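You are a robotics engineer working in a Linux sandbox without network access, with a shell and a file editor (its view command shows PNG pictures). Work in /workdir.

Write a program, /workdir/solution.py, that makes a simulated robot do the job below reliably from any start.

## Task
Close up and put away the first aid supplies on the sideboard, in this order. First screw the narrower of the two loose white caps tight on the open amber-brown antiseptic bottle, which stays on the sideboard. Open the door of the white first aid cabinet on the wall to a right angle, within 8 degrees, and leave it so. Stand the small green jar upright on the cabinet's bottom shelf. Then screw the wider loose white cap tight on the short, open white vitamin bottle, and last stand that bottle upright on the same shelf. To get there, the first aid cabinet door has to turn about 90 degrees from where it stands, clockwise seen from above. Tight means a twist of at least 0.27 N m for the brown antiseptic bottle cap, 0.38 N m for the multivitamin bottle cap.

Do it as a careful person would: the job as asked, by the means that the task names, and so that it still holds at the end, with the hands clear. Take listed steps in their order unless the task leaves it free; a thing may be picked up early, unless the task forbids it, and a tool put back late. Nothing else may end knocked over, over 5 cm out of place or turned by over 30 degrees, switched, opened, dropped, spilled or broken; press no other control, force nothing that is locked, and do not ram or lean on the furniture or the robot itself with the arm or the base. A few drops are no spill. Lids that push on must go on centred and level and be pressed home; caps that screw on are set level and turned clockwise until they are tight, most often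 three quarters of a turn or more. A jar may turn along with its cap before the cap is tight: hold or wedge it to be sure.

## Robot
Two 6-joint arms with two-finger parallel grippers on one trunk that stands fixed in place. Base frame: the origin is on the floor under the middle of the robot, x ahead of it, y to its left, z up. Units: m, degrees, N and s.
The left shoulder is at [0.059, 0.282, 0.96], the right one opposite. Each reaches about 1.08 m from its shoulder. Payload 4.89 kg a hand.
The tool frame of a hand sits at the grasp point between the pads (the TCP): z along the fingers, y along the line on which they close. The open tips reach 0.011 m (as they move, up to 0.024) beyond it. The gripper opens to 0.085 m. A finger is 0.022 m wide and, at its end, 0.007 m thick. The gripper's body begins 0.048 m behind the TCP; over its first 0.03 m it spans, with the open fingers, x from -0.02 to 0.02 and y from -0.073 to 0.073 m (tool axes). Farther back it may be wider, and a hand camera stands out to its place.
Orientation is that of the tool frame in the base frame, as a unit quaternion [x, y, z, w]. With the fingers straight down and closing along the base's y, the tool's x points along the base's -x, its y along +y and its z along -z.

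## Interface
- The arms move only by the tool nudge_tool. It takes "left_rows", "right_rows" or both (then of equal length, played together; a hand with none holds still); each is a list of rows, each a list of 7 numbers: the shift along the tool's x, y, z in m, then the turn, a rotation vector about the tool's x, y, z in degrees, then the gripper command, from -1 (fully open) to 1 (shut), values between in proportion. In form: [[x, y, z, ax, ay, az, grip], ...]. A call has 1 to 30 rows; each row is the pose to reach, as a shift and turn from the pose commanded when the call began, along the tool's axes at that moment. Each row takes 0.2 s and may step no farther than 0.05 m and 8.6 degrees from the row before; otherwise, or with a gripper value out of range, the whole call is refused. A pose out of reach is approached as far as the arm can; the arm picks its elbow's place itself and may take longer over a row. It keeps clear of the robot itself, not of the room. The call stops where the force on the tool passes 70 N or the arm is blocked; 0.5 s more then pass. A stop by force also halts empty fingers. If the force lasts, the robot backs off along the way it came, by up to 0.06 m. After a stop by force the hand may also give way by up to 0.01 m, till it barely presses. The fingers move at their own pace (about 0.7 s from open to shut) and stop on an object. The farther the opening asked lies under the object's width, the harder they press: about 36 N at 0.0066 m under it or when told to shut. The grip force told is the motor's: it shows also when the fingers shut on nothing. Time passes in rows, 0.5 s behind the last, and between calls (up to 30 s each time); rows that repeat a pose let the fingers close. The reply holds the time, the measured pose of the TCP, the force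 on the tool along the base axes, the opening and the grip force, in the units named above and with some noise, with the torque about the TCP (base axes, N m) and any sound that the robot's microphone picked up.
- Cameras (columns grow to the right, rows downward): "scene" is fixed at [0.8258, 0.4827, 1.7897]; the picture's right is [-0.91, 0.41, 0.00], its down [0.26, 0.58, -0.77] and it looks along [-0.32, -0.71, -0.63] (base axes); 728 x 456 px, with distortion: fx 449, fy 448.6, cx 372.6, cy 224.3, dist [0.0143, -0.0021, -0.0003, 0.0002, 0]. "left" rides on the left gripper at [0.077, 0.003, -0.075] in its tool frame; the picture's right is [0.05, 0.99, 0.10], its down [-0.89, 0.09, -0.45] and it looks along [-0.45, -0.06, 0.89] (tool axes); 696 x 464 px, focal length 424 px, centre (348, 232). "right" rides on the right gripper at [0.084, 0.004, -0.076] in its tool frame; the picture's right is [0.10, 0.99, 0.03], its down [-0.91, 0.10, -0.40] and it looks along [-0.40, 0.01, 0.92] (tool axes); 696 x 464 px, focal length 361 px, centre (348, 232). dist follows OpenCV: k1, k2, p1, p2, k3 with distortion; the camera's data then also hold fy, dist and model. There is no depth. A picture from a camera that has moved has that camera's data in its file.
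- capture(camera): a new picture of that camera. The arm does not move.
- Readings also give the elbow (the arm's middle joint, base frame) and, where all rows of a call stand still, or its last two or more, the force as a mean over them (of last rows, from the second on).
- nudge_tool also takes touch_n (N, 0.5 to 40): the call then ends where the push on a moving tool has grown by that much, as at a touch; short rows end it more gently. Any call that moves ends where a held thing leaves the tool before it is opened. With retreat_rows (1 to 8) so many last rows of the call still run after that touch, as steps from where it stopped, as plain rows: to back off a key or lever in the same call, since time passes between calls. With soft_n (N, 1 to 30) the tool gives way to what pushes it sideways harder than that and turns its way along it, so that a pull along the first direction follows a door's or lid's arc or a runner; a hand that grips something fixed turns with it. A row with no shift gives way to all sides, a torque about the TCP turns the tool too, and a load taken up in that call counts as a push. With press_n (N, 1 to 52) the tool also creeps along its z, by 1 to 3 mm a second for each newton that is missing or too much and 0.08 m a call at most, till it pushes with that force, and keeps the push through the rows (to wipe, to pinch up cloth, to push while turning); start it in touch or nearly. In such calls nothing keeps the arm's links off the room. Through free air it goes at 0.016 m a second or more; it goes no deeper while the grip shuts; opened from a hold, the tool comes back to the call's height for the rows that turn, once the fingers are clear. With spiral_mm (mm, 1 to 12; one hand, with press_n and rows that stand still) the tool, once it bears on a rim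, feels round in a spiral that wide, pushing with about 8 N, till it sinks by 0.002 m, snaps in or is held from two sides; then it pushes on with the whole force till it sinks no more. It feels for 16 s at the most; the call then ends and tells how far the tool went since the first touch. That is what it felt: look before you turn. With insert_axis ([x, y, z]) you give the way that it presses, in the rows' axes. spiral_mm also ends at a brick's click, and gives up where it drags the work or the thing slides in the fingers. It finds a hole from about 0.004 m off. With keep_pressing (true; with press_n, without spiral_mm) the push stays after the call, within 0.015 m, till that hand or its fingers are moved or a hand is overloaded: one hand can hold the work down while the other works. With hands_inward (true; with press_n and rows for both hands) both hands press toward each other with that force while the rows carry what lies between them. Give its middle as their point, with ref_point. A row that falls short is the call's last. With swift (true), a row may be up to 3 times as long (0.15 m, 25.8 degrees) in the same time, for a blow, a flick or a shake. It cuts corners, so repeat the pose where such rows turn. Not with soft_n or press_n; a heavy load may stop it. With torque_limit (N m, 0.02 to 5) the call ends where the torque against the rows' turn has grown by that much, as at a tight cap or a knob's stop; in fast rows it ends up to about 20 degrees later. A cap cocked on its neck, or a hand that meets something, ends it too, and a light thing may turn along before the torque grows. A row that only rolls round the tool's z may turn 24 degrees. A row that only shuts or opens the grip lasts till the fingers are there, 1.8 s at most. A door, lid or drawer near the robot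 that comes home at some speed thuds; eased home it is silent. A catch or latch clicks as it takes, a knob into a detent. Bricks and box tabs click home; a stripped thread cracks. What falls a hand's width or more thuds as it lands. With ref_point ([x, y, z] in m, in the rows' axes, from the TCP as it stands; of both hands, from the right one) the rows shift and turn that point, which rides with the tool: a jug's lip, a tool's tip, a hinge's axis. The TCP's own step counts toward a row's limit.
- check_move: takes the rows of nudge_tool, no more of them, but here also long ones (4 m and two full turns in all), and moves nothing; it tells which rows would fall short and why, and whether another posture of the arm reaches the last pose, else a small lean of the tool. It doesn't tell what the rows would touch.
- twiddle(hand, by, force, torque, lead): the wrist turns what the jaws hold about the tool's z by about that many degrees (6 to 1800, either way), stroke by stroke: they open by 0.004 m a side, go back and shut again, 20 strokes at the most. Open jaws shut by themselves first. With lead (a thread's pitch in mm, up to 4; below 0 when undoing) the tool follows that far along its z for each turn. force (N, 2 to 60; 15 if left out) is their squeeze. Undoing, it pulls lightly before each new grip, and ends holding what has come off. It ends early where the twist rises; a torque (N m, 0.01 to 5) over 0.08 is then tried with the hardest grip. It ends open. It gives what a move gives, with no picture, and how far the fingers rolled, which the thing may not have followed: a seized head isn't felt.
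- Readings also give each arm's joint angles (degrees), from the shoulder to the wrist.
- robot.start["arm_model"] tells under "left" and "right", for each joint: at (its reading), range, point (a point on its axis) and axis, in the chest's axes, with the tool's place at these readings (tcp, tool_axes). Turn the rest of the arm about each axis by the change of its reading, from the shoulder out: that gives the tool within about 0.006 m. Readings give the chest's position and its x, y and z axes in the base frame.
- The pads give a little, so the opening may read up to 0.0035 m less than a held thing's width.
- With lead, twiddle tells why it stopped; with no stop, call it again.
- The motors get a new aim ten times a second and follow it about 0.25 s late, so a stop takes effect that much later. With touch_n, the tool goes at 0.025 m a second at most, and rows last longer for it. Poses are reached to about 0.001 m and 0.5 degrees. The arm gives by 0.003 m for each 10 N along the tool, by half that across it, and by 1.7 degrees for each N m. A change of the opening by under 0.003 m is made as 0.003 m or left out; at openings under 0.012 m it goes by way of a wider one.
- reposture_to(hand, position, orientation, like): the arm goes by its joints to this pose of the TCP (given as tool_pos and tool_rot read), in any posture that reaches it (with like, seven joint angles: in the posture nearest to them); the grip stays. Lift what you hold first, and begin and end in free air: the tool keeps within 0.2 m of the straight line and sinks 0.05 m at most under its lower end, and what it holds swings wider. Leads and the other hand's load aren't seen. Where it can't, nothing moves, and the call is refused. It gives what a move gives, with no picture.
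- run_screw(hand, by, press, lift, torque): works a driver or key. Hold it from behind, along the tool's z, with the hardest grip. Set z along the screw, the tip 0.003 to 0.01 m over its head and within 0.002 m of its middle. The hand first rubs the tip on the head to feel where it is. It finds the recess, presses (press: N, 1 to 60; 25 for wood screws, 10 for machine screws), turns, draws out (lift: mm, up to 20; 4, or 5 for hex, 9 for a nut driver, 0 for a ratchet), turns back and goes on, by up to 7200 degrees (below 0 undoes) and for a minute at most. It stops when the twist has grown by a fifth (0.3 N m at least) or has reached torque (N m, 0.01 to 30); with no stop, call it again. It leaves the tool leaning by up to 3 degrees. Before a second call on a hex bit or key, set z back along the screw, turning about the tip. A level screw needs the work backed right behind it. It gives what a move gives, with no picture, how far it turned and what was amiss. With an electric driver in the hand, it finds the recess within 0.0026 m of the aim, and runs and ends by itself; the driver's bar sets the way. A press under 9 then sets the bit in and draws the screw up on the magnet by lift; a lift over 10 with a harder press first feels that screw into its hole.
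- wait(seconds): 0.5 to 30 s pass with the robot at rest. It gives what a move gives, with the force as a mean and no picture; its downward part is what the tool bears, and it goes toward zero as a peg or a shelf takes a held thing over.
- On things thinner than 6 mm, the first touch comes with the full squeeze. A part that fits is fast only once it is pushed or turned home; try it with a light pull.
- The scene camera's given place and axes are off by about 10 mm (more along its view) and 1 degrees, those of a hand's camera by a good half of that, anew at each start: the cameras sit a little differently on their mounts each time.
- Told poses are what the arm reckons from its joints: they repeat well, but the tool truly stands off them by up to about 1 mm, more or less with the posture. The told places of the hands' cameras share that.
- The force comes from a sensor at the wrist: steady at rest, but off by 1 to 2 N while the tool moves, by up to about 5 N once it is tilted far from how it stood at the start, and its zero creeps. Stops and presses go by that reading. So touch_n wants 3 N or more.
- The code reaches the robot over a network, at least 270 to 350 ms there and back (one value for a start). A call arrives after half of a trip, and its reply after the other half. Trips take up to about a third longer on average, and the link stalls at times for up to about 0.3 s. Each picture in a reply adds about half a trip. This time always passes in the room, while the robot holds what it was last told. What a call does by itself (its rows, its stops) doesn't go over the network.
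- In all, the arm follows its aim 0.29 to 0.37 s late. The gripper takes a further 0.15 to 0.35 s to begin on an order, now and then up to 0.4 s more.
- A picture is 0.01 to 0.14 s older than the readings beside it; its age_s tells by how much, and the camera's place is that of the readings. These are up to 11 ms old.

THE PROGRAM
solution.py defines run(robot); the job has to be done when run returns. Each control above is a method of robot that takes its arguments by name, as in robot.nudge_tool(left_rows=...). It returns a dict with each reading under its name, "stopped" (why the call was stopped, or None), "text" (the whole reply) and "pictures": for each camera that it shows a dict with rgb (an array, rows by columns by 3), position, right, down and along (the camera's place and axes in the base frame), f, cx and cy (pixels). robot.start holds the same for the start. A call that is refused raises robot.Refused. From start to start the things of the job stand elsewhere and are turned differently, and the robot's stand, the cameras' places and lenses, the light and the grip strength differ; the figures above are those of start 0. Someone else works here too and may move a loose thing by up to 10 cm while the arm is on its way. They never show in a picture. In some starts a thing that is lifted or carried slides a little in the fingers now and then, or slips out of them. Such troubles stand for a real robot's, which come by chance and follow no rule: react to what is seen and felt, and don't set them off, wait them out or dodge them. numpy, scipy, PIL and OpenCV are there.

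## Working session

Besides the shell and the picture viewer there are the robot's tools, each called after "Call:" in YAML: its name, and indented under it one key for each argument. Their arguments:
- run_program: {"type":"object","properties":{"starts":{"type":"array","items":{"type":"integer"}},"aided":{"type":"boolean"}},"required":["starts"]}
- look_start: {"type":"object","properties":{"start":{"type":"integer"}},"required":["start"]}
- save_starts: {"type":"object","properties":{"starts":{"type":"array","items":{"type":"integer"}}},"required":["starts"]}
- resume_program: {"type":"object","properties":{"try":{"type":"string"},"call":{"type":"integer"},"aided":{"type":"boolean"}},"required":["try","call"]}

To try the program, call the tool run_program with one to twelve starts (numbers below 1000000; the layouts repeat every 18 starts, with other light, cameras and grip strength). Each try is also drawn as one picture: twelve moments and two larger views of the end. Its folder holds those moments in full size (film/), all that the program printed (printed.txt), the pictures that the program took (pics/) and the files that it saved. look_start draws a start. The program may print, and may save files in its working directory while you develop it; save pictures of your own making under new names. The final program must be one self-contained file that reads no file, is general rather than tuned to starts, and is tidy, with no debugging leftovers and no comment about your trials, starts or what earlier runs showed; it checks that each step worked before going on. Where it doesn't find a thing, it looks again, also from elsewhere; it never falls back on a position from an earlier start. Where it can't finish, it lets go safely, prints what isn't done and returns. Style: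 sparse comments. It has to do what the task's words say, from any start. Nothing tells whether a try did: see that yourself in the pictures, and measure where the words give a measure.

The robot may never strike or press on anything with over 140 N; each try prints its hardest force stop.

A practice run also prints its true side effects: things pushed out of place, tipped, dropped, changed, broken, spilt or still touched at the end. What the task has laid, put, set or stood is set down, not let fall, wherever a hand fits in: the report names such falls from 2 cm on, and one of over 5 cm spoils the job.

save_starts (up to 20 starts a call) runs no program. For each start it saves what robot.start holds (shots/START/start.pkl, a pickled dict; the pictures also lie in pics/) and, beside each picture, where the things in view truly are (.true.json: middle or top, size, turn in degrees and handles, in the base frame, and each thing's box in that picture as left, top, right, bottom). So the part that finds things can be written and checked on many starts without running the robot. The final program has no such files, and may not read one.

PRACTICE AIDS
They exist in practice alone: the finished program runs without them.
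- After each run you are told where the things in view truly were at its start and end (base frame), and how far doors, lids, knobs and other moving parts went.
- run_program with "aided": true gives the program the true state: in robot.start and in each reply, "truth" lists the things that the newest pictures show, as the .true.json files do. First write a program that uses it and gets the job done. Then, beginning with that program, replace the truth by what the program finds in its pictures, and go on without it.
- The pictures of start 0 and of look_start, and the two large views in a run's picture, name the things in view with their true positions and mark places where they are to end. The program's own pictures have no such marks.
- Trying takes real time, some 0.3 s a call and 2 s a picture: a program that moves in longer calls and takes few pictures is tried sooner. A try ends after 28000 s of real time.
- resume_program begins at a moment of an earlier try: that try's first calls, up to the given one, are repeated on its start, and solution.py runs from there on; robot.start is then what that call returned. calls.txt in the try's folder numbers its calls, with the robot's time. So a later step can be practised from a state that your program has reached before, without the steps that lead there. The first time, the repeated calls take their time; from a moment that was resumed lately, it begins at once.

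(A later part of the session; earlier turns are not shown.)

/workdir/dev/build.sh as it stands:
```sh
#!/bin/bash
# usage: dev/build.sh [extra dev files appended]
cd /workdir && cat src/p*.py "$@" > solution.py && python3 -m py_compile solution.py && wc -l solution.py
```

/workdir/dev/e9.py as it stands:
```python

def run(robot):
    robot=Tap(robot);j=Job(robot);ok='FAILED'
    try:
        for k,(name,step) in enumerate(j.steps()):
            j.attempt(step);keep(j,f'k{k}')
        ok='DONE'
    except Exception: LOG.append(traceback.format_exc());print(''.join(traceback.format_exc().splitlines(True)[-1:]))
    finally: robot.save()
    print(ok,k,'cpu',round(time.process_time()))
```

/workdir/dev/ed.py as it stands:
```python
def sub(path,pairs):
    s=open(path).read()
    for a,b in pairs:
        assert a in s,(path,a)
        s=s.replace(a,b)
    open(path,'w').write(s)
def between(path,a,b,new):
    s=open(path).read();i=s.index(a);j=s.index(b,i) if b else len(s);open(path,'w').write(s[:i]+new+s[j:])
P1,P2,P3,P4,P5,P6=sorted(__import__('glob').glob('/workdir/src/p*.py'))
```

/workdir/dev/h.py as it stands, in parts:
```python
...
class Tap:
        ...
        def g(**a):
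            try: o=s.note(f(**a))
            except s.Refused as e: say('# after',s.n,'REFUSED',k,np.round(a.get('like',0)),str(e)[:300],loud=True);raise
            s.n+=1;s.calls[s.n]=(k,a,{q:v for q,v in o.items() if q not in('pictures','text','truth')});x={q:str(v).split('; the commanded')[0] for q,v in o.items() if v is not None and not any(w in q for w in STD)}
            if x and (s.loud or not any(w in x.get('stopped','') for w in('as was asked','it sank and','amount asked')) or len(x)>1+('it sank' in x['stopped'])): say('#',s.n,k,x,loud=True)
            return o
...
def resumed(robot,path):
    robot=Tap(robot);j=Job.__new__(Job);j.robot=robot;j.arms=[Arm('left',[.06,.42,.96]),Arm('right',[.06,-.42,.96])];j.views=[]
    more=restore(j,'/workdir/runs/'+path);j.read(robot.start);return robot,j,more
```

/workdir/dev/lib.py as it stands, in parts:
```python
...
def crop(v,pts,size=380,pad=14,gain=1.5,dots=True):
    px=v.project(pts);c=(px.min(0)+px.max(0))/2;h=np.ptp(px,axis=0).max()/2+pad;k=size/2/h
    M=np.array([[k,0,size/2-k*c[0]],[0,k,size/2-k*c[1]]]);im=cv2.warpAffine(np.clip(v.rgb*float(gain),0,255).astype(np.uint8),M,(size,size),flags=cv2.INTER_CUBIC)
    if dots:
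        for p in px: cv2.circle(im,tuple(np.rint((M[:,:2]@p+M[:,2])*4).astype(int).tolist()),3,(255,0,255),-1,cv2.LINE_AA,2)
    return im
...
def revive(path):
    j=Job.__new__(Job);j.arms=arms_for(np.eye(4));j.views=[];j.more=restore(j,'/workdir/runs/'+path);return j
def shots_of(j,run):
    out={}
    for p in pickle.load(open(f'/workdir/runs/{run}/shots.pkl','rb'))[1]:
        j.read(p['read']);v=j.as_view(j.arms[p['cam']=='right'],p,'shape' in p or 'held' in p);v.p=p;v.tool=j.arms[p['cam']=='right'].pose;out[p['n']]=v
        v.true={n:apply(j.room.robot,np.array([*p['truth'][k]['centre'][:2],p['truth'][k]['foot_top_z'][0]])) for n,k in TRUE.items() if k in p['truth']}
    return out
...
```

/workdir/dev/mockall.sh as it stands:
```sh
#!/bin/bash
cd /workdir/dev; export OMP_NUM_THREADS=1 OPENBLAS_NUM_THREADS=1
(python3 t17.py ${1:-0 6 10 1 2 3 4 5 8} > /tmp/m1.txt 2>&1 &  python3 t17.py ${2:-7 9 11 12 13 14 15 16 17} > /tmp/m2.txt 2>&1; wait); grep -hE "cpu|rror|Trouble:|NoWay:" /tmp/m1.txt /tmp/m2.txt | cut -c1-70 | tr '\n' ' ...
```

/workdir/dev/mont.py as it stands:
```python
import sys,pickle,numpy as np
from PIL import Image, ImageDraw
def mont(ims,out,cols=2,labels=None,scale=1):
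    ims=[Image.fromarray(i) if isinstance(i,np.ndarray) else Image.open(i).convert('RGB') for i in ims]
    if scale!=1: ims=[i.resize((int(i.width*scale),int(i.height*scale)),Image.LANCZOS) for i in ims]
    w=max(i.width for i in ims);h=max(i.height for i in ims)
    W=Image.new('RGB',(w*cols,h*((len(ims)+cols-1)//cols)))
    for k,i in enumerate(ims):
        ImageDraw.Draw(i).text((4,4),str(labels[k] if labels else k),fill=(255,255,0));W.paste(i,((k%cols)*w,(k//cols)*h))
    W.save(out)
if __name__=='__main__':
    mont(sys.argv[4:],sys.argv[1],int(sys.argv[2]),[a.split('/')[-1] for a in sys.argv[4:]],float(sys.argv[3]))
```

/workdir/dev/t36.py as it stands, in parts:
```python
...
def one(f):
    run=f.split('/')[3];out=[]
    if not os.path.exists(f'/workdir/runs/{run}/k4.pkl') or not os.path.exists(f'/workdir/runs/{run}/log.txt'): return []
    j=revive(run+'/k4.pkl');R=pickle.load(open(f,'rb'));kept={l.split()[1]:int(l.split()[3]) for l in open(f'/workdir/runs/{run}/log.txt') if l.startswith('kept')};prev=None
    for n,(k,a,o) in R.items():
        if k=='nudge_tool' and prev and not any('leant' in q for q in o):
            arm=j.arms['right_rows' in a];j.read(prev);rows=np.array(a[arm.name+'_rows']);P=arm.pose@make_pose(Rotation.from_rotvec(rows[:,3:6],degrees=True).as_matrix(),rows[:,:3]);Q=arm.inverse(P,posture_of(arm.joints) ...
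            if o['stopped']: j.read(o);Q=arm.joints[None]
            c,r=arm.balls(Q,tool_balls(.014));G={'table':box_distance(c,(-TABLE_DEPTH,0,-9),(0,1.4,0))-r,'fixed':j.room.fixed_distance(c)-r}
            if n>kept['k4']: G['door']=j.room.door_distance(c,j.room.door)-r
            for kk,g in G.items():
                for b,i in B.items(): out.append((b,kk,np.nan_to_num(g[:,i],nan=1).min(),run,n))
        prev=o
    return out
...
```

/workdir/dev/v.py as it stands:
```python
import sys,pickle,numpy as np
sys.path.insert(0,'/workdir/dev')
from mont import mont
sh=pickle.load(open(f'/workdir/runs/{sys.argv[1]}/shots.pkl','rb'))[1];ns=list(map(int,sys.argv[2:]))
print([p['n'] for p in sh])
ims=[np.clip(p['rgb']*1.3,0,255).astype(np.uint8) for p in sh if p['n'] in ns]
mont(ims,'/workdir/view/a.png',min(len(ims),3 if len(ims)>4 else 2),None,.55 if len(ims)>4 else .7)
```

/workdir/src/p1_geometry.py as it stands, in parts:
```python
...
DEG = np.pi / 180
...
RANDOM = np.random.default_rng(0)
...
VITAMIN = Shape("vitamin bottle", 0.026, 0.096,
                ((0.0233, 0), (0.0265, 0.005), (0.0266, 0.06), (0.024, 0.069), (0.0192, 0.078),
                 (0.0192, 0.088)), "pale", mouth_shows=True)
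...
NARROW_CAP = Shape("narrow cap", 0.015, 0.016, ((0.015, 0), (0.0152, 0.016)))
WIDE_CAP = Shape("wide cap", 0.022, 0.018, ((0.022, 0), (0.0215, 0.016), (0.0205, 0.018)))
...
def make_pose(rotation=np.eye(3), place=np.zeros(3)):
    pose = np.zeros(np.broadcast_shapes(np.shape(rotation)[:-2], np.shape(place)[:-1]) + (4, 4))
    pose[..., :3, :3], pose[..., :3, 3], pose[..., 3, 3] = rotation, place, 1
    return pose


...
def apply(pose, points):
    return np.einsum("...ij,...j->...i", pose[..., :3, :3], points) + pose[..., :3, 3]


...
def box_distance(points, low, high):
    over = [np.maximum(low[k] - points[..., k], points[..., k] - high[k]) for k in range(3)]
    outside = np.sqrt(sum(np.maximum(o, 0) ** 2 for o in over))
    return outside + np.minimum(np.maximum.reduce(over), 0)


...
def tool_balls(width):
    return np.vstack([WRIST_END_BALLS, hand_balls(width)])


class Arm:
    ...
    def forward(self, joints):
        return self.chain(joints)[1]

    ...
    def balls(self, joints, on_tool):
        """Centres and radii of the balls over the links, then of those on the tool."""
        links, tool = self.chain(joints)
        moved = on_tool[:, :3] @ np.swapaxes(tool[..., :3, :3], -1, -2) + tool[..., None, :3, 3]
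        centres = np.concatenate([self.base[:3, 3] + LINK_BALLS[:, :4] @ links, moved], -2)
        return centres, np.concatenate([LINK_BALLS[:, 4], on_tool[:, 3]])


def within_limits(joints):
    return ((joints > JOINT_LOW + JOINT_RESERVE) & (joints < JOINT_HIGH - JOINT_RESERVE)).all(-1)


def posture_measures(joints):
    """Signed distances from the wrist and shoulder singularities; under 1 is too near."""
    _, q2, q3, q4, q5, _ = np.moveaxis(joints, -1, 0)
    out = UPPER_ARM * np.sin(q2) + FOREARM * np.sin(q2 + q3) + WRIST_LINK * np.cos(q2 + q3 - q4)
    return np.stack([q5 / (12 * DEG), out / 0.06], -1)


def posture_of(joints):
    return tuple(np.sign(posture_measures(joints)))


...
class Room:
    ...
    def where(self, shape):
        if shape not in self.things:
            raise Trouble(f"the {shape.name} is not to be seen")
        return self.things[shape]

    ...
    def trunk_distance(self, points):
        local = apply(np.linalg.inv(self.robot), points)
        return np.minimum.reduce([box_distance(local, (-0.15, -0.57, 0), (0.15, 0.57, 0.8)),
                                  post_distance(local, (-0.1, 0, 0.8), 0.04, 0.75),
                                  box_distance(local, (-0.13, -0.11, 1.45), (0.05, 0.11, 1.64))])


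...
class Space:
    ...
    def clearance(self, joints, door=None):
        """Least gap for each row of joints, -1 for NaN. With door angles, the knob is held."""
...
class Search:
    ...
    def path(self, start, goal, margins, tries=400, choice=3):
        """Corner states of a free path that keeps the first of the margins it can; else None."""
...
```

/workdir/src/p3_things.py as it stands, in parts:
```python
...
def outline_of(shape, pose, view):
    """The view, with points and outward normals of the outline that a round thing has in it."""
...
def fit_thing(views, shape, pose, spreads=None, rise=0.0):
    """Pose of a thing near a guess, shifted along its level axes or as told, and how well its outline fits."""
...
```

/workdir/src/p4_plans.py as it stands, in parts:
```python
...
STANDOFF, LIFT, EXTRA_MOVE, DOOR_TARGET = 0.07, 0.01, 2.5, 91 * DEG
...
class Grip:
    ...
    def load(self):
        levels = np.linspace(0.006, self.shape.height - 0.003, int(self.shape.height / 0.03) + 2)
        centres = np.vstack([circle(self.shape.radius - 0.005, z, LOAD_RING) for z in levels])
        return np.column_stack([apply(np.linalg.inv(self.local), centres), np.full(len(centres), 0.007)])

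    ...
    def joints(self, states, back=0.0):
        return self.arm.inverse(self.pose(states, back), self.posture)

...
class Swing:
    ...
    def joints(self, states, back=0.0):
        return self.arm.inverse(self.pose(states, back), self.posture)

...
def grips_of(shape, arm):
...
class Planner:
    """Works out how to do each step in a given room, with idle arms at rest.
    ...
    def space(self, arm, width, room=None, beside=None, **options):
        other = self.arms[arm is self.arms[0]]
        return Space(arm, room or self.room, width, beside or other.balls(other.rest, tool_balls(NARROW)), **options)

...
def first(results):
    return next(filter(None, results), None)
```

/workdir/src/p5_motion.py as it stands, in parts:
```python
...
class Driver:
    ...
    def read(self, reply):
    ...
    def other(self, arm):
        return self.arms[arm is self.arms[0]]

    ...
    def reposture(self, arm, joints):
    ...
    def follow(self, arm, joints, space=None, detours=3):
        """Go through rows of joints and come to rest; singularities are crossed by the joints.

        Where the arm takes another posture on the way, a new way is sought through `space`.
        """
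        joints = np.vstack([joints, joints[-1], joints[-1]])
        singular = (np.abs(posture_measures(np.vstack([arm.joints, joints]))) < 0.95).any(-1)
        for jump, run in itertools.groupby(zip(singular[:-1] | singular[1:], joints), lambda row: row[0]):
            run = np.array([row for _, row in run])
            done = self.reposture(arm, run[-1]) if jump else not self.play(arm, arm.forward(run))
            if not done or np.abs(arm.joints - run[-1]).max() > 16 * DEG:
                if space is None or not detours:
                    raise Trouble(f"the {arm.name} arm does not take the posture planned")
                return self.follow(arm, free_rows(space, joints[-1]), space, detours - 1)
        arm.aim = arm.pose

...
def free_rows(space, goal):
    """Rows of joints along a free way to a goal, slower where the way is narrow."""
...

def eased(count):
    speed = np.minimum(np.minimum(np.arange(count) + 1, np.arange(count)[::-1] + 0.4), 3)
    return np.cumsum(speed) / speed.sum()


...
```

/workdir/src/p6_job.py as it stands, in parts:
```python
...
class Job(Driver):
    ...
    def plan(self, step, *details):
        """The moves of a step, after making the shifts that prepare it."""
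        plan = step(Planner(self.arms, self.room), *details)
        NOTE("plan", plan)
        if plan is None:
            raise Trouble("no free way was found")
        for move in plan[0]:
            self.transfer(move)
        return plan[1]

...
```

Call:
resume_program:
  try: "030_start348"
  call: 239
  aided: true

```text
start 348: the program ran to its end; ended at 1098 s after 6 calls; force stops 0; side effects: none; picture: runs/041_start348/film.png
truly, at the start (base frame, m): brown antiseptic bottle middle [0.718, 0.515, 0.873], turned -124.0 degrees; first aid cabinet door middle [0.661, 0.541, 1.357], turned to 0.0 degrees (shut 0.0, open 105.0); green balm jar middle [0.482, 0.54, 0.832], turned 129.0 degrees; multivitamin bottle middle [0.5, 0.364, 0.855], turned 74.0 degrees
truly, at the end (base frame, m): brown antiseptic bottle middle [0.719, 0.515, 0.873], turned -126.0 degrees; first aid cabinet door middle [0.405, 0.556, 1.357], turned to 91.1 degrees (shut 0.0, open 105.0); green balm jar middle [0.746, 0.505, 1.164], turned 88.0 degrees; bottom first aid cabinet shelf top [0.717, 0.588, 1.139], turned -50.0 degrees; multivitamin bottle middle [0.5, 0.364, 0.855], turned 74.0 degrees; multivitamin bottle cap middle [0.609, 0.361, 0.816], turned 135.0 degrees; teaspoon middle [0.351, 0.665, 0.814], turned -3.0 degrees; brown antiseptic bottle cap middle [0.719, 0.515, 0.934], turned -12.0 degrees; medicine bottle middle [0.755, 0.588, 0.875], turned -65.0 degrees; lid middle [0.755, 0.588, 0.937], turned -65.0 degrees; tumbler middle [0.46, 0.748, 0.853], turned -11.0 degrees; right sideboard door middle [0.469, 0.37, 0.432], turned to 0.0 degrees (shut 0.0, open 108.0); surface cleaner bottle middle [0.639, 0.719, 0.919], turned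 -57.0 degrees
truly, parts that move: first aid cabinet door turns from 0 (shut) to 105 (open) degrees: 0 at the start, 0 to 91.1 on the way, 91.1 at the end; right sideboard door turns from 0 (shut) to 108 (open) degrees: 0 at the start, 0 to 0 on the way, 0 at the end
[[ 30. -20.  88.  92.  10.  -2.]
 [ 30. -20.  89.  91.   7.  -2.]
 [ 29. -19.  91.  90.   3.  -1.]
 [ 29. -17.  93.  89.  -1.  -1.]
 [ 29. -16.  94.  88.  -6.  -1.]
 [ 29. -15.  96.  87. -10.  -0.]
 [ 29. -14.  98.  86. -15.   0.]
 [ 29. -13.  99.  85. -19.   1.]
 [ 29. -12. 101.  84. -23.   1.]]
DONE None cpu 1
```

```bash
cd /workdir && grep capture runs/030_start348/calls.txt | awk '$1>225{printf $1" "}'; python3 - <<'E'
import pickle,numpy as np
R=pickle.load(open('runs/030_start348/rec.pkl','rb'))
print([p['n'] for p in pickle.load(open('runs/030_start348/shots.pkl','rb'))[1] if p['n']>225])
for n in (238,239,244,245): k,a,o=R[n];print(n,k,a.get('like'),o['left_joint angles'],o['right_joint angles'],o['clock'],o['left_tool_pos'])
E
python3 - <<'E'
import pickle,glob
for f in sorted(glob.glob('/workdir/runs/0[23]*/rec.pkl')):
    R=pickle.load(open(f,'rb'));S={p['n'] for p in pickle.load(open(f.replace('rec','shots'),'rb'))[1]}
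    miss=[n for n in range(1,max(R,default=0)) if n not in R and n not in S]
    if miss: print(f.split('/')[3],miss,sum(v[0]=='reposture_to' for v in R.values()))
E
```

```text
232 244 250 252 256 259 264 266 268 270 277 287 292 299 323 340 347 354 356 359 363 369 371 374 376 378 380 [232, 248, 254, 256, 260, 263, 268, 270, 272, 274, 281, 291, 296, 303, 327, 344, 351, 358, 360, 363, 367, 373, 375, 378, 380, 382, 384]
238 reposture_to [17.05110317721879, -25.917311481706484, 0.0, 80.41011753808185, 101.33907601777521, 16.041884600030727, -9.1432703844591] [16.9, -25.9, 0.0, 80.6, 101.5, 15.8, -9.3] [59.9, -45.0, 0.0, 99.8, 54.9, 90.4, -0.4] 1070.1 [0.1927, -0.0037, 1.5968]
239 nudge_tool None [29.7, -20.8, 0.0, 87.7, 92.1, 11.8, -2.2] [59.9, -45.0, 0.0, 99.8, 54.9, 90.4, -0.4] 1072.9 [0.1556, -0.0613, 1.5083]
244 nudge_tool None [44.8, -47.4, 0.0, 114.9, 98.3, 55.1, -36.4] [59.9, -45.0, 0.0, 99.9, 54.9, 90.4, -0.5] 1080.4 [0.0359, 0.0598, 1.2787]
245 nudge_tool None [110.4, -29.9, 0.0, 99.9, 70.0, 90.1, 0.5] [59.9, -45.0, 0.0, 99.8, 54.9, 90.4, -0.4] 1084.6 [-0.1546, 0.2257, 1.2202]
029_start312 [174] 9
030_start348 [240, 241, 242, 243] 14
```

```bash
cd /workdir && cat > dev/e12.py <<'E'

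def run(robot):
    robot,j,more=resumed(robot,'030_start348/t243.pkl')
    a=j.arms[0];g=[g for g in grips_of(VITAMIN,a) if g.posture==(-1,1)][0];q=g.joints(np.append(j.room.where(VITAMIN),-10*DEG),STANDOFF);q0=a.joints.copy()
    for k in range(14):
        rows=free_rows(j.space(a,g.opening),q);sing=(np.abs(posture_measures(np.vstack([a.joints,rows])))<.95).any(-1);sing=sing[1:]|sing[:-1]
        if not sing[0]: print('no jump',sing.argmax());continue
        t=rows[sing.argmin()-1];ok=j.reposture(a,t);print((t/DEG).round(),ok)
        if ok: j.reposture(a,q0)
E
dev/build.sh dev/h.py dev/e12.py
```

```text
2142 solution.py
```

Call:
resume_program:
  try: "030_start348"
  call: 239
  aided: true

```text
start 348: the program ran to its end; ended at 1116 s after 18 calls; force stops 0; side effects: none; picture: runs/042_start348/film.png
truly, at the start (base frame, m): brown antiseptic bottle middle [0.718, 0.515, 0.873], turned -124.0 degrees; first aid cabinet door middle [0.661, 0.541, 1.357], turned to 0.0 degrees (shut 0.0, open 105.0); green balm jar middle [0.482, 0.54, 0.832], turned 129.0 degrees; multivitamin bottle middle [0.5, 0.364, 0.855], turned 74.0 degrees
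truly, at the end (base frame, m): brown antiseptic bottle middle [0.719, 0.515, 0.873], turned -126.0 degrees; first aid cabinet door middle [0.405, 0.556, 1.357], turned to 91.1 degrees (shut 0.0, open 105.0); green balm jar middle [0.746, 0.505, 1.164], turned 88.0 degrees; bottom first aid cabinet shelf top [0.717, 0.588, 1.139], turned -50.0 degrees; multivitamin bottle middle [0.5, 0.364, 0.855], turned 74.0 degrees
truly, parts that move: first aid cabinet door turns from 0 (shut) to 105 (open) degrees: 0 at the start, 0 to 91.1 on the way, 91.1 at the end
# after 0 REFUSED reposture_to [ 29. -14. 0. 98. 86. -15. 0.] it found no way there; nothing moved
[ 29. -14.  98.  86. -15.   0.] False
[ 30. -14.  97.  84. -14.   4.] True
# after 2 REFUSED reposture_to [ 29. -14. 0. 98. 86. -14. -1.] it found no way there; nothing moved
[ 29. -14.  98.  86. -14.  -1.] False
# after 2 REFUSED reposture_to [ 29. -14. 0. 98. 87. -15. 0.] it found no way there; nothing moved
[ 29. -14.  98.  87. -15.   0.] False
# after 2 REFUSED reposture_to [ 29. -14. 0. 98. 86. -15. 1.] it found no way there; nothing moved
[ 29. -14.  98.  86. -15.   1.] False
[ 29. -14.  98.  87. -14.   1.] True
# after 4 REFUSED reposture_to [ 29. -14. 0. 98. 86. -15. 1.] it found no way there; nothing moved
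[ 29. -14.  98.  86. -15.   1.] False
# after 4 REFUSED reposture_to [ 29. -15. 0. 98. 86. -15. 0.] it found no way there; nothing moved
[ 29. -15.  98.  86. -15.   0.] False
[ 29. -14.  98.  86. -15.   1.] True
# after 6 REFUSED reposture_to [ 29. -14. 0. 97. 87. -15. 0.] it found no way there; nothing moved
[ 29. -14.  97.  87. -15.   0.] False
[ 29. -15.  98.  87. -14.   1.] True
# after 8 REFUSED reposture_to [ 29. -14. 0. 97. 85. -15. -0.] it found no way there; nothing moved
[ 29. -14.  97.  85. -15.  -0.] False
# after 8 REFUSED reposture_to [ 29. -14. 0. 98. 86. -14. -0.] it found no way there; nothing moved
[ 29. -14.  98.  86. -14.  -0.] False
# after 8 REFUSED reposture_to [ 29. -14. 0. 98. 86. -15. -0.] it found no way there; nothing moved
[ 29. -14.  98.  86. -15.  -0.] False
```

```bash
cd /workdir/dev && python3 - <<'E'
from lib import *
j=revive('030_start348/t243.pkl');a,b=j.arms
def info(j,a,q):
    b=j.other(a);c,r=a.balls(q,tool_balls(.066));loc=apply(np.linalg.inv(j.room.robot),c);o=b.balls(b.joints,tool_balls(.014))
    return np.array([(box_distance(loc,(-0.13,-0.11,1.45),(0.05,0.11,1.64))-r).min(),(j.room.trunk_distance(c)-r).min(),(cdist(c,o[0])-o[1]-r[:,None]).min()])
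print(info(j,a,np.array([29,-14,98,86,-15,0])*DEG),info(j,a,a.joints),apply(np.linalg.inv(j.room.robot),a.forward(np.array([29,-14,98,86,-15,0])*DEG)[:3,3]))
X=[]
for f in sorted(glob.glob('/workdir/runs/0[23]*/k0.pkl')):
    run=f.split('/')[3]
    if not os.path.exists(f.replace('k0','rec')): continue
    j=revive(run+'/k0.pkl');R=pickle.load(open(f.replace('k0','rec'),'rb'))
    for n,(k,x,o) in R.items():
        if k=='reposture_to' or (run=='029_start312' and n==173):
            j.read(o);a=j.arms[x.get('hand')=='right' or 'right_rows' in x];i=info(j,a,a.joints)
            if k=='reposture_to': X.append(i)
            else: print('312',i,(a.joints/DEG).round())
print(len(X),np.sort(X,0)[:6].round(3))
E
```

```text
[0.1255 0.0818 0.1978] [0.0644 0.0644 0.1674] [ 0.2183 -0.0882  1.4792]
312 [0.0942 0.082  0.1912] [ 26. -11.  66.  41.  14. -65.]
246 [[0.044 0.039 0.048]
 [0.047 0.044 0.053]
 [0.047 0.044 0.057]
 [0.049 0.047 0.059]
 [0.051 0.047 0.06 ]
 [0.051 0.049 0.061]]
```

```bash
cd /workdir && python3 - <<'E'
import sys;sys.path.insert(0,'dev')
from ed import *
sub(P5,[('''                return self.follow(arm, free_rows(space, joints[-1]), space, detours - 1)
''','''                if not done:
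                    self.follow(arm, free_rows(space, elbow_room(space)), space, detours - 1)
                return self.follow(arm, free_rows(space, joints[-1]), space, detours - 1)
'''),('''def eased(count):''','''def elbow_room(space):
    """Joints near the present ones, and in the same posture, at which the arm stands freest."""
    tries = space.arm.joints + 0.35 * RANDOM.normal(size=(300, 6))
    usable = within_limits(tries) & (posture_measures(tries) * posture_of(space.arm.joints) > 1.5).all(-1)
    return tries[np.argmax(space.clearance(tries) + usable)]


def eased(count):''')])
sub(P6,[('plan = step(Planner(self.arms, self.room), *details)','plan = first(step(Planner(self.arms, self.room), *details) for _ in range(3))')])
E
grep -B4 -A7 "TROUBLE # 108" runs/030_start349/log.txt | sed 's/err .*//;s/np.float64(nan)//g' | cut -c1-160; sed -n '/^def find_door_angle/,/^def shelf/p' src/p2_pictures.py; python3 dev/v.py 030_start349 108 | tail -c 10; sed -n '/kept k5/,/kept k6/p' runs/030_start352/log.txt | sed 's/err .*//;s/np.float64(nan)//g' | cut -c1-260
```

```text
kept k2 call 96 t 335
plan r(-1, 1) p21+ y50>6 [-0.09 0.3 ] d0.20
kept k3 call 96 t 335
swing right (1, 1) False [[0.0, 0.0], [29.0, 14.0]]
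TROUBLE # 108 the door's outline is unclear
kept t108 call 108 t 407
angle 28.2 [-0.76 -0.07 0.38]
things [('gree', [-279, 380, 0], ), ('anti', [-123, 302, 0], ), ('vita', [-370, 55, 0], ), ('wide', [-303, 150, 0], )]
fallen []
angle 28.2 [-0.76 -0.02 0.35]
swing right (1, 1) True [[28.0, -35.0], [91.0, 14.0]]
angle 91.8 [-0.6 0.23 0.5 ]
def find_door_angle(view, hinge, expected):
    """Angle at which the door's free edges show. A shut door is told from the carcass by its knob."""
    edges, knob, near = slice(120), slice(160, None), max(expected, 14 * DEG)
    for low, high, part in ((near - 6 * DEG, near + 6 * DEG, edges), (8 * DEG, 106 * DEG, edges), (0, 8 * DEG, knob)):
        angles = np.arange(low, high, 0.2 * DEG)
        outlines = [(view, points[part], normals[part])
                    for _, points, normals in (door_outline(hinge, angle, view) for angle in angles)]
        best = np.argmax([edge_score(*outline).sum() for outline in outlines])
        offset, strength, pixel = edge_offsets(*outlines[best])
        agrees = ramp(np.nan_to_num(strength), 0.03, 0.1) * (np.abs(offset) < 2.5 * pixel)
        if agrees.sum() > 0.55 * (np.isfinite(strength).sum() + 10):
            return angles[best]
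    raise Trouble("the door's outline is unclear")


def shelf_contents(view, hinge):
245, 247]
kept k5 call 128 t 506
plan l(1, 1) p37- y80>0 [-0.09 0.15] d0.13
sight #134 green jar agr 0.67 wood 0.04 off [-1.8 7.2 0. ] 
held # 136 0.0416
held # 144 0.0352
TROUBLE # 156 the green jar has slipped
kept t156 call 156 t 634
angle 91.2 [-0.75 -0.05 0.5 ]
things [('gree', [-213, 197, 0], ), ('anti', [-153, 316, 0], ), ('vita', [-328, 241, 0], ), ('wide', [-318, 177, 0], )]
fallen []
plan l(1, 1) p37- y70>0 [-0.09 0.15] d0.13
sight #194 green jar agr 0.73 wood 0.05 off [1.2 7.7 0. ] 
held # 196 0.042
# 198 nudge_tool {'stopped': 'stopped in row 8 (left hand): the held thing left the tool', 'heard': 'thud'}
held # 198 0.0292
TROUBLE # 201 stopped in row 8 (left hand): the held thing left the tool; the commanded pose is now the measured one
kept t201 call 201 t 840
angle 91.2 [-0.75 -0.05 0.51]
things [('gree', [-259, 40, 0], ), ('anti', [-152, 316, 0], ), ('vita', [-328, 241, 0], ), ('wide', [-317, 176, 0], )]
fallen []
plan l(-1, 1) p37- y-10>0 [-0.09 0.15] d0.20
sight #244 green jar agr 0.74 wood 0.00 off [6.8 1.6 0. ] 
held # 246 0.042
held # 254 0.0408
lower [-0.6 0.1 -0.3]
sight #260 green jar agr 0.61 wood 0.00 off [-11. 1.7 0. ] 
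kept k6 call 260 t 1138
```

View /workdir/view/a.png

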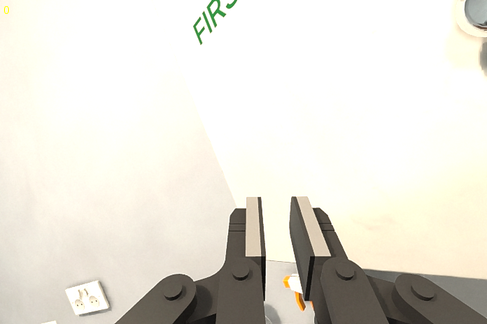

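```bash
cd /workdir && grep -c elbow_room src/p5_motion.py; grep -n "for _ in range(3))" src/p6_job.py; dev/mockall.sh "6 0" "10 7"; grep -ho "lean[0-9]*" /tmp/m1.txt /tmp/m2.txt | tr '\n' ' '; dev/build.sh dev/h.py dev/e9.py
```

```text
2
235:        plan = first(step(Planner(self.arms, self.room), *details) for _ in range(3))
6 cpu 113 sim 566 157;0 cpu 104 sim 517 140;10 cpu 128 sim 634 170;7 cpu 124 sim 568 155;lean64 lean36 lean34 lean34 lean31 lean29 2152 solution.py
```

Call:
run_program:
  starts: [396,397,398,399,400,401,402,403,404,406]

```text
start 396: the program ran to its end; ended at 763 s after 205 calls; force stops 0; side effects: none; picture: runs/043_start396/film.png
truly, at the start (base frame, m): brown antiseptic bottle middle [0.723, -0.474, 0.866], turned -115.0 degrees; first aid cabinet door middle [0.687, -0.573, 1.35], turned to 0.0 degrees (shut 0.0, open 105.0); green balm jar middle [0.66, -0.35, 0.825], turned 37.0 degrees; multivitamin bottle middle [0.433, -0.542, 0.848], turned -169.0 degrees
truly, at the end (base frame, m): brown antiseptic bottle middle [0.724, -0.475, 0.866], turned -114.0 degrees; first aid cabinet door middle [0.652, -0.315, 1.35], turned to 92.5 degrees (shut 0.0, open 105.0); green balm jar middle [0.732, -0.597, 1.157], turned -14.0 degrees; bottom first aid cabinet shelf top [0.745, -0.618, 1.132], turned -128.0 degrees; multivitamin bottle middle [0.682, -0.663, 1.18], turned 169.0 degrees
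truly, parts that move: first aid cabinet door turns from 0 (shut) to 105 (open) degrees: 0 at the start, 0 to 92.6 on the way, 92.5 at the end; kitchen scale tare button slides from 0 (shut) to 2 (open) mm: -0 at the start, -0 to -0 on the way, -0 at the end; surface cleaner bottle trigger turns from 0 (shut) to 20 (open) degrees: -0 at the start, -0 to -0 on the way, -0 at the end; right sideboard door turns from 0 (shut) to 108 (open) degrees: 0 at the start, 0 to 0 on the way, 0 at the end; top sideboard drawer slides from 0 (shut) to 308 (open) mm: 0 at the start, 0 to 0 on the way, 0 at the end
DONE 9 cpu 116

start 397: the program ran to its end; ended at 467 s after 140 calls; force stops 0; side effects: antiseptic bottle was pushed out of place; picture: runs/043_start397/film.png
truly, at the start (base frame, m): brown antiseptic bottle middle [0.873, -0.108, 0.872], turned 160.0 degrees; first aid cabinet door middle [0.874, -0.007, 1.355], turned to 0.0 degrees (shut 0.0, open 105.0); green balm jar middle [0.714, 0.15, 0.831], turned 96.0 degrees; multivitamin bottle middle [0.645, 0.087, 0.854], turned -95.0 degrees
truly, at the end (base frame, m): brown antiseptic bottle middle [0.699, -0.121, 0.872], turned -109.0 degrees; first aid cabinet door middle [0.874, -0.007, 1.355], turned to 0.0 degrees (shut 0.0, open 105.0); green balm jar middle [0.714, 0.15, 0.831], turned 96.0 degrees; multivitamin bottle middle [0.645, 0.087, 0.854], turned -95.0 degrees; brown antiseptic bottle cap middle [0.718, -0.123, 0.941], turned -61.0 degrees; multivitamin bottle cap middle [0.685, -0.051, 0.815], turned 91.0 degrees; balm jar lid middle [0.714, 0.15, 0.853], turned 96.0 degrees; lid middle [0.94, -0.001, 0.935], turned -137.0 degrees; teaspoon middle [0.691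, 0.261, 0.813], turned -143.0 degrees
truly, parts that move: first aid cabinet door turns from 0 (shut) to 105 (open) degrees: 0 at the start, 0 to 0 on the way, 0 at the end; kitchen scale tare button slides from 0 (shut) to 2 (open) mm: -0 at the start, -0 to -0 on the way, -0 at the end; surface cleaner bottle trigger turns from 0 (shut) to 20 (open) degrees: -0 at the start, -0 to -0 on the way, -0 at the end; right sideboard door turns from 0 (shut) to 108 (open) degrees: 0 at the start, 0 to 0 on the way, 0 at the end; second socket switch turns from -7 (shut) to 7 (open) degrees: 7 at the start, 7 to 7 on the way, 7 at the end; socket switch turns from -7 (shut) to 7 (open) degrees: -7 at the start, -7 to -7 on the way, -7 at the end
TROUBLE # 64 the left hand has missed the narrow cap
TROUBLE # 86 the narrow cap is not to be seen
TROUBLE # 104 the narrow cap is not to be seen
TROUBLE # 122 the narrow cap is not to be seen
TROUBLE # 140 the antiseptic bottle is not to be seen
<run_path>.Trouble: the antiseptic bottle is not to be seen

FAILED 1 cpu 77

start 398: the program ran to its end; ended at 611 s after 166 calls; force stops 0; side effects: none; picture: runs/043_start398/film.png
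truly, at the start (base frame, m): brown antiseptic bottle middle [0.819, 0.035, 0.862], turned -31.0 degrees; first aid cabinet door middle [0.881, -0.126, 1.345], turned to 0.0 degrees (shut 0.0, open 105.0); green balm jar middle [0.727, 0.06, 0.821], turned 96.0 degrees; multivitamin bottle middle [0.642, -0.261, 0.844], turned -15.0 degrees
truly, at the end (base frame, m): brown antiseptic bottle middle [0.82, 0.036, 0.862], turned -32.0 degrees; first aid cabinet door middle [0.713, 0.071, 1.345], turned to 91.9 degrees (shut 0.0, open 105.0); green balm jar middle [0.921, -0.21, 1.153], turned 103.0 degrees; bottom first aid cabinet shelf top [0.954, -0.133, 1.128], turned -96.0 degrees; multivitamin bottle middle [0.93, -0.127, 1.176], turned 34.0 degrees
truly, parts that move: first aid cabinet door turns from 0 (shut) to 105 (open) degrees: 0 at the start, 0 to 91.9 on the way, 91.9 at the end; kitchen scale tare button slides from 0 (shut) to 2 (open) mm: -0 at the start, -0 to -0 on the way, -0 at the end; surface cleaner bottle trigger turns from 0 (shut) to 20 (open) degrees: -0 at the start, -0 to -0 on the way, -0 at the end; right sideboard door turns from 0 (shut) to 108 (open) degrees: 0 at the start, 0 to 0 on the way, 0 at the end
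# 127 nudge_tool {'the right tool went since the first touch': '[-0.0003, -0.0005, 0.0]'}
DONE 9 cpu 83

start 399: the program ran to its end; ended at 588 s after 163 calls; force stops 0; side effects: none; picture: runs/043_start399/film.png
truly, at the start (base frame, m): brown antiseptic bottle middle [0.84, 0.097, 0.871], turned -32.0 degrees; first aid cabinet door middle [0.851, 0.089, 1.355], turned to 0.0 degrees (shut 0.0, open 105.0); green balm jar middle [0.666, 0.225, 0.83], turned 99.0 degrees; multivitamin bottle middle [0.624, 0.066, 0.853], turned 93.0 degrees
truly, at the end (base frame, m): brown antiseptic bottle middle [0.84, 0.098, 0.871], turned -30.0 degrees; first aid cabinet door middle [0.643, 0.244, 1.355], turned to 92.1 degrees (shut 0.0, open 105.0); green balm jar middle [0.892, 0.103, 1.162], turned 119.0 degrees; bottom first aid cabinet shelf top [0.924, 0.099, 1.137], turned -83.0 degrees; multivitamin bottle middle [0.909, 0.015, 1.185], turned 102.0 degrees
truly, parts that move: first aid cabinet door turns from 0 (shut) to 105 (open) degrees: 0 at the start, 0 to 92.1 on the way, 92.1 at the end; kitchen scale tare button slides from 0 (shut) to 2 (open) mm: -0 at the start, -0 to -0 on the way, -0 at the end; surface cleaner bottle trigger turns from 0 (shut) to 20 (open) degrees: -0 at the start, -0 to -0 on the way, -0 at the end; right sideboard door turns from 0 (shut) to 108 (open) degrees: 0 at the start, 0 to 0 on the way, 0 at the end
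DONE 9 cpu 85

start 400: the program ran to its end; ended at 683 s after 187 calls; force stops 0; side effects: none; picture: runs/043_start400/film.png
truly, at the start (base frame, m): brown antiseptic bottle middle [0.846, -0.088, 0.861], turned 143.0 degrees; first aid cabinet door middle [0.877, -0.15, 1.344], turned to 0.0 degrees (shut 0.0, open 105.0); green balm jar middle [0.765, -0.026, 0.82], turned 65.0 degrees; multivitamin bottle middle [0.631, -0.276, 0.843], turned 15.0 degrees
truly, at the end (base frame, m): brown antiseptic bottle middle [0.848, -0.087, 0.861], turned 143.0 degrees; first aid cabinet door middle [0.706, 0.042, 1.344], turned to 91.3 degrees (shut 0.0, open 105.0); green balm jar middle [0.915, -0.233, 1.152], turned 75.0 degrees; bottom first aid cabinet shelf top [0.95, -0.156, 1.127], turned -95.0 degrees; multivitamin bottle middle [0.927, -0.151, 1.175], turned 30.0 degrees
truly, parts that move: first aid cabinet door turns from 0 (shut) to 105 (open) degrees: 0 at the start, 0 to 91.3 on the way, 91.3 at the end; kitchen scale tare button slides from 0 (shut) to 2 (open) mm: -0 at the start, -0 to -0 on the way, -0 at the end; surface cleaner bottle trigger turns from 0 (shut) to 20 (open) degrees: -0 at the start, -0 to -0 on the way, -0 at the end; right sideboard door turns from 0 (shut) to 108 (open) degrees: 0 at the start, 0 to 0 on the way, 0 at the end
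DONE 9 cpu 86

start 401: the program ran to its end; ended at 622 s after 173 calls; force stops 0; side effects: none; picture: runs/043_start401/film.png
truly, at the start (base frame, m): brown antiseptic bottle middle [0.88, -0.17, 0.859], turned 68.0 degrees; first aid cabinet door middle [0.804, -0.007, 1.343], turned to 0.0 degrees (shut 0.0, open 105.0); green balm jar middle [0.681, 0.118, 0.818], turned 105.0 degrees; multivitamin bottle middle [0.567, -0.084, 0.841], turned 14.0 degrees
truly, at the end (base frame, m): brown antiseptic bottle middle [0.882, -0.169, 0.859], turned 73.0 degrees; first aid cabinet door middle [0.612, 0.171, 1.343], turned to 93.4 degrees (shut 0.0, open 105.0); green balm jar middle [0.852, -0.096, 1.15], turned 105.0 degrees; bottom first aid cabinet shelf top [0.877, -0.005, 1.126], turned -89.0 degrees; multivitamin bottle middle [0.855, -0.005, 1.173], turned 24.0 degrees
truly, parts that move: first aid cabinet door turns from 0 (shut) to 105 (open) degrees: 0 at the start, 0 to 93.4 on the way, 93.4 at the end; kitchen scale tare button slides from 0 (shut) to 2 (open) mm: -0 at the start, -0 to -0 on the way, -0 at the end; surface cleaner bottle trigger turns from 0 (shut) to 20 (open) degrees: -0 at the start, -0 to -0 on the way, -0 at the end; right sideboard door turns from 0 (shut) to 108 (open) degrees: 0 at the start, 0 to 0 on the way, 0 at the end
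DONE 9 cpu 95

start 402: the program ran to its end; ended at 1184 s after 296 calls; force stops 0; side effects: none; picture: runs/043_start402/film.png
truly, at the start (base frame, m): brown antiseptic bottle middle [0.718, 0.515, 0.873], turned -124.0 degrees; first aid cabinet door middle [0.661, 0.541, 1.357], turned to 0.0 degrees (shut 0.0, open 105.0); green balm jar middle [0.482, 0.54, 0.832], turned 129.0 degrees; multivitamin bottle middle [0.5, 0.364, 0.855], turned 74.0 degrees
truly, at the end (base frame, m): brown antiseptic bottle middle [0.719, 0.516, 0.873], turned -135.0 degrees; first aid cabinet door middle [0.403, 0.558, 1.357], turned to 91.9 degrees (shut 0.0, open 105.0); green balm jar middle [0.744, 0.506, 1.164], turned 29.0 degrees; bottom first aid cabinet shelf top [0.717, 0.588, 1.139], turned -50.0 degrees; multivitamin bottle middle [0.69, 0.578, 1.187], turned 91.0 degrees
truly, parts that move: first aid cabinet door turns from 0 (shut) to 105 (open) degrees: 0 at the start, 0 to 91.9 on the way, 91.9 at the end; kitchen scale tare button slides from 0 (shut) to 2 (open) mm: -0 at the start, -0 to -0 on the way, -0 at the end; surface cleaner bottle trigger turns from 0 (shut) to 20 (open) degrees: -0 at the start, -0 to -0 on the way, -0 at the end; top sideboard drawer slides from 0 (shut) to 308 (open) mm: 0 at the start, 0 to 0 on the way, 0 at the end; right sideboard door turns from 0 (shut) to 108 (open) degrees: 0 at the start, 0 to 0 on the way, 0 at the end
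TROUBLE # 165 the green jar has slipped
DONE 9 cpu 171

start 403: the program ran to its end; ended at 880 s after 220 calls; force stops 0; side effects: none; picture: runs/043_start403/film.png
truly, at the start (base frame, m): brown antiseptic bottle middle [0.59, -0.678, 0.867], turned 39.0 degrees; first aid cabinet door middle [0.536, -0.703, 1.35], turned to 0.0 degrees (shut 0.0, open 105.0); green balm jar middle [0.546, -0.511, 0.826], turned 40.0 degrees; multivitamin bottle middle [0.241, -0.655, 0.849], turned 117.0 degrees
truly, at the end (base frame, m): brown antiseptic bottle middle [0.588, -0.678, 0.867], turned 37.0 degrees; first aid cabinet door middle [0.545, -0.446, 1.35], turned to 91.0 degrees (shut 0.0, open 105.0); green balm jar middle [0.574, -0.731, 1.158], turned 60.0 degrees; bottom first aid cabinet shelf top [0.585, -0.757, 1.133], turned -139.0 degrees; multivitamin bottle middle [0.51, -0.794, 1.181], turned 116.0 degrees; multivitamin bottle cap middle [0.51, -0.794, 1.223], turned 168.0 degrees; cold relief box middle [0.523, -0.811, 1.462], turned -141.0 degrees
truly, parts that move: first aid cabinet door turns from 0 (shut) to 105 (open) degrees: 0 at the start, 0 to 91 on the way, 91 at the end; kitchen scale tare button slides from 0 (shut) to 2 (open) mm: -0 at the start, -0 to -0 on the way, -0 at the end; surface cleaner bottle trigger turns from 0 (shut) to 20 (open) degrees: -0 at the start, -0 to -0 on the way, -0 at the end; light switch rocker turns from -7 (shut) to 7 (open) degrees: 7 at the start, 7 to 7 on the way, 7 at the end; top sideboard drawer slides from 0 (shut) to 308 (open) mm: 0 at the start, 0 to 0 on the way, 0 at the end
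# after 155 REFUSED reposture_to [ 20. 15. 0. 72. 76. -16. 27.] it found no way there; nothing moved
DONE 9 cpu 139

start 404: the program ran to its end; ended at 592 s after 165 calls; force stops 0; side effects: none; picture: runs/043_start404/film.png
truly, at the start (base frame, m): brown antiseptic bottle middle [0.893, 0.163, 0.871], turned -145.0 degrees; first aid cabinet door middle [0.894, 0.023, 1.355], turned to 0.0 degrees (shut 0.0, open 105.0); green balm jar middle [0.741, 0.135, 0.83], turned 85.0 degrees; multivitamin bottle middle [0.649, -0.147, 0.853], turned 165.0 degrees
truly, at the end (base frame, m): brown antiseptic bottle middle [0.894, 0.163, 0.871], turned -146.0 degrees; first aid cabinet door middle [0.702, 0.194, 1.355], turned to 91.5 degrees (shut 0.0, open 105.0); green balm jar middle [0.938, 0.026, 1.162], turned 106.0 degrees; bottom first aid cabinet shelf top [0.967, 0.026, 1.137], turned -88.0 degrees; multivitamin bottle middle [0.945, -0.056, 1.185], turned 180.0 degrees
truly, parts that move: first aid cabinet door turns from 0 (shut) to 105 (open) degrees: 0 at the start, 0 to 91.5 on the way, 91.5 at the end; kitchen scale tare button slides from 0 (shut) to 2 (open) mm: -0 at the start, -0 to -0 on the way, -0 at the end; surface cleaner bottle trigger turns from 0 (shut) to 20 (open) degrees: -0 at the start, -0 to -0 on the way, -0 at the end; right sideboard door turns from 0 (shut) to 108 (open) degrees: 0 at the start, 0 to 0 on the way, 0 at the end
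DONE 9 cpu 78

start 406: the program ran to its end; ended at 931 s after 239 calls; force stops 0; side effects: none; picture: runs/043_start406/film.png
truly, at the start (base frame, m): brown antiseptic bottle middle [0.574, 0.656, 0.874], turned -99.0 degrees; first aid cabinet door middle [0.63, 0.618, 1.357], turned to 0.0 degrees (shut 0.0, open 105.0); green balm jar middle [0.402, 0.61, 0.833], turned 143.0 degrees; multivitamin bottle middle [0.503, 0.48, 0.856], turned 45.0 degrees
truly, at the end (base frame, m): brown antiseptic bottle middle [0.575, 0.658, 0.874], turned -99.0 degrees; first aid cabinet door middle [0.374, 0.608, 1.357], turned to 90.8 degrees (shut 0.0, open 105.0); green balm jar middle [0.729, 0.58, 1.165], turned 31.0 degrees; bottom first aid cabinet shelf top [0.681, 0.67, 1.14], turned -45.0 degrees; multivitamin bottle middle [0.657, 0.657, 1.188], turned 58.0 degrees
truly, parts that move: first aid cabinet door turns from 0 (shut) to 105 (open) degrees: 0 at the start, 0 to 90.8 on the way, 90.8 at the end; kitchen scale tare button slides from 0 (shut) to 2 (open) mm: -0 at the start, -0 to -0 on the way, -0 at the end; surface cleaner bottle trigger turns from 0 (shut) to 20 (open) degrees: -0 at the start, -0 to -0 on the way, -0 at the end; top sideboard drawer slides from 0 (shut) to 308 (open) mm: 0 at the start, 0 to 0 on the way, 0 at the end; right sideboard door turns from 0 (shut) to 108 (open) degrees: 0 at the start, 0 to 0 on the way, 0 at the end
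DONE 9 cpu 136
```

```bash
cd /workdir && sed -n '/kept k0/,/TROUBLE # 86/p' runs/043_start397/log.txt | sed 's/err .*//;s/np.float64(nan)//g' | cut -c1-260; python3 - <<'E'
import pickle,numpy as np
R=pickle.load(open('runs/043_start397/rec.pkl','rb'))
for n in range(46,64):
    if n in R:
        k,a,o=R[n];h='left' if 'left_rows' in a else 'right'
        print(n,h,{q:v for q,v in a.items() if 'rows' not in q and q!='insert_axis'},'L',o['left_width'],o['left_force'],o['left_tool_pos'],'R',o['right_width'],o['right_force'],(o['stopped'] or '')[:110])
E
```

```text
kept k0 call 23 t 66
plan r(-1, 1) p3+ y30>50 [-0.31 0.13] d0.18 | l(1, 1) p80- y-80>-100 [-0.31 0.13] d0.11 | l(1, 1) p90- y-60>-190 [-0.31 0.13] d0.00
sight #28 antiseptic bottle agr 0.69 wood 0.00 off [0.8 1.9 0. ] 
held # 30 0.0452
held # 32 0.0452
lower [ 0.3 0.2 -0.4]
sight #38 narrow cap agr 0.86 wood 0.00 off [-0.1 0.6 0. ] 
held # 40 0.03
held # 42 0.03
sight #43 antiseptic bottle agr 0.56 wood 0.83 off [-1.1 -1.6 0. ] 
sight #43 narrow cap agr 0.53 wood 0.83 off [-2. -5.3 -6.1] 
touch [-0.9 -0. 3.5]
sight #49 narrow cap agr 0.50 wood 0.00 off [3.6 7.8 0. ] 
clasp 0.0243 0.03
TROUBLE # 64 the left hand has missed the narrow cap
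kept t64 call 64 t 213
things [('gree', [-308, 393, 0], ), ('anti', [-310, 123, 0], ), ('vita', [-373, 325, 0], ), ('wide', [-324, 190, 0], )]
fallen []
TROUBLE # 86 the narrow cap is not to be seen
46 left {} L 0.0441 [-0.1, -0.2, 0.7] [0.6986, -0.107, 0.9642] R 0.0456 [-1.3, 2.7, 0.1] 
47 left {} L 0.0441 [-0.3, -0.2, 0.2] [0.7022, -0.095, 1.0331] R 0.0456 [-1.5, 3.1, 0.2] 
48 left {} L 0.0441 [-0.4, 0.5, -0.1] [0.6976, -0.1148, 1.0233] R 0.0456 [-1.4, 3.2, 0.7] 
50 left {} L 0.0441 [-0.6, -0.3, 0.5] [0.7011, -0.1082, 0.953] R 0.0456 [-1.7, 2.3, 0.5] 
51 left {} L 0.0441 [-0.4, -0.1, 0.1] [0.7013, -0.108, 0.953] R 0.0456 [-1.4, 2.9, 0.6] 
52 left {} L 0.0296 [-3.5, -1.1, 0.8] [0.7002, -0.1087, 0.9534] R 0.0456 [1.0, 3.1, 1.4] 
53 left {'torque_limit': 0.2} L 0.0296 [2.4, -3.8, 4.0] [0.7013, -0.1098, 0.9537] R 0.0456 [-3.9, 4.5, 0.3] 
54 left {} L 0.0448 [-0.2, 0.1, -0.3] [0.7011, -0.1105, 0.9539] R 0.0456 [-0.8, 2.6, 0.2] 
55 left {} L 0.0445 [-0.5, 0.4, -0.2] [0.6993, -0.107, 0.9503] R 0.0456 [-0.6, 2.3, 0.1] 
56 left {} L 0.0336 [0.2, 0.5, 0.5] [0.6994, -0.1069, 0.9506] R 0.0456 [-1.6, 2.3, 0.0] 
57 left {'torque_limit': 0.2} L 0.0336 [2.9, -8.8, 0.7] [0.7001, -0.1123, 0.9519] R 0.0456 [-4.1, 10.6, 1.7] 
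58 left {} L 0.0441 [-0.3, 0.4, -0.2] [0.7, -0.1148, 0.9521] R 0.0456 [-1.6, 3.4, 0.6] 
59 left {} L 0.0441 [-0.5, 0.2, -0.5] [0.7005, -0.1021, 0.9499] R 0.0481 [-1.0, 2.7, -0.5] 
60 left {} L 0.0243 [-2.8, -0.3, 0.4] [0.6997, -0.1027, 0.9502] R 0.0481 [1.4, 3.2, -0.1] 
61 left {} L 0.0435 [-0.4, 0.4, -0.4] [0.7006, -0.1024, 0.9502] R 0.0481 [-1.3, 2.8, -0.2] 
62 left {} L 0.0435 [-0.7, 0.7, -0.8] [0.7017, -0.1037, 1.0191] R 0.0481 [-1.3, 2.8, -0.2] 
63 right {} L 0.0435 [-0.9, 1.0, -0.5] [0.7016, -0.1037, 1.0194] R 0.0644 [-1.5, 2.7, -0.2] 
```

```bash
cd /workdir/dev && cat > t46.py <<'E'
from lib import *
ims=[]
for run,ns in (('043_start397',(43,49)),('029_start314',(46,53)),('030_start318',(39,46)),('030_start352',(54,61)),('029_start316',(199,206))):
    j=revive(run+'/k0.pkl');S=shots_of(j,run)
    v=S[ns[0]];sh=NARROW_CAP if ns[0]<100 else WIDE_CAP;pose,a=fit_thing([v],sh,make_pose(place=v.p['foot']),(0.008,0.008,0.006));ims.append(crop(v,outline_of(sh,make_pose(place=v.p['foot']),v)[1],280,pad=40,gain=1.2))
    v=S[min(n for n in S if n>ns[0] and S[n].p.get('shape')==sh.name)];ims.append(crop(v,outline_of(sh,make_pose(place=v.p['foot']),v)[1],280,pad=40,gain=1.2))
mont(ims[::2]+ims[1::2],'/workdir/view/a.png',5)
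E
python3 t46.py
```

```text
(no output)
```

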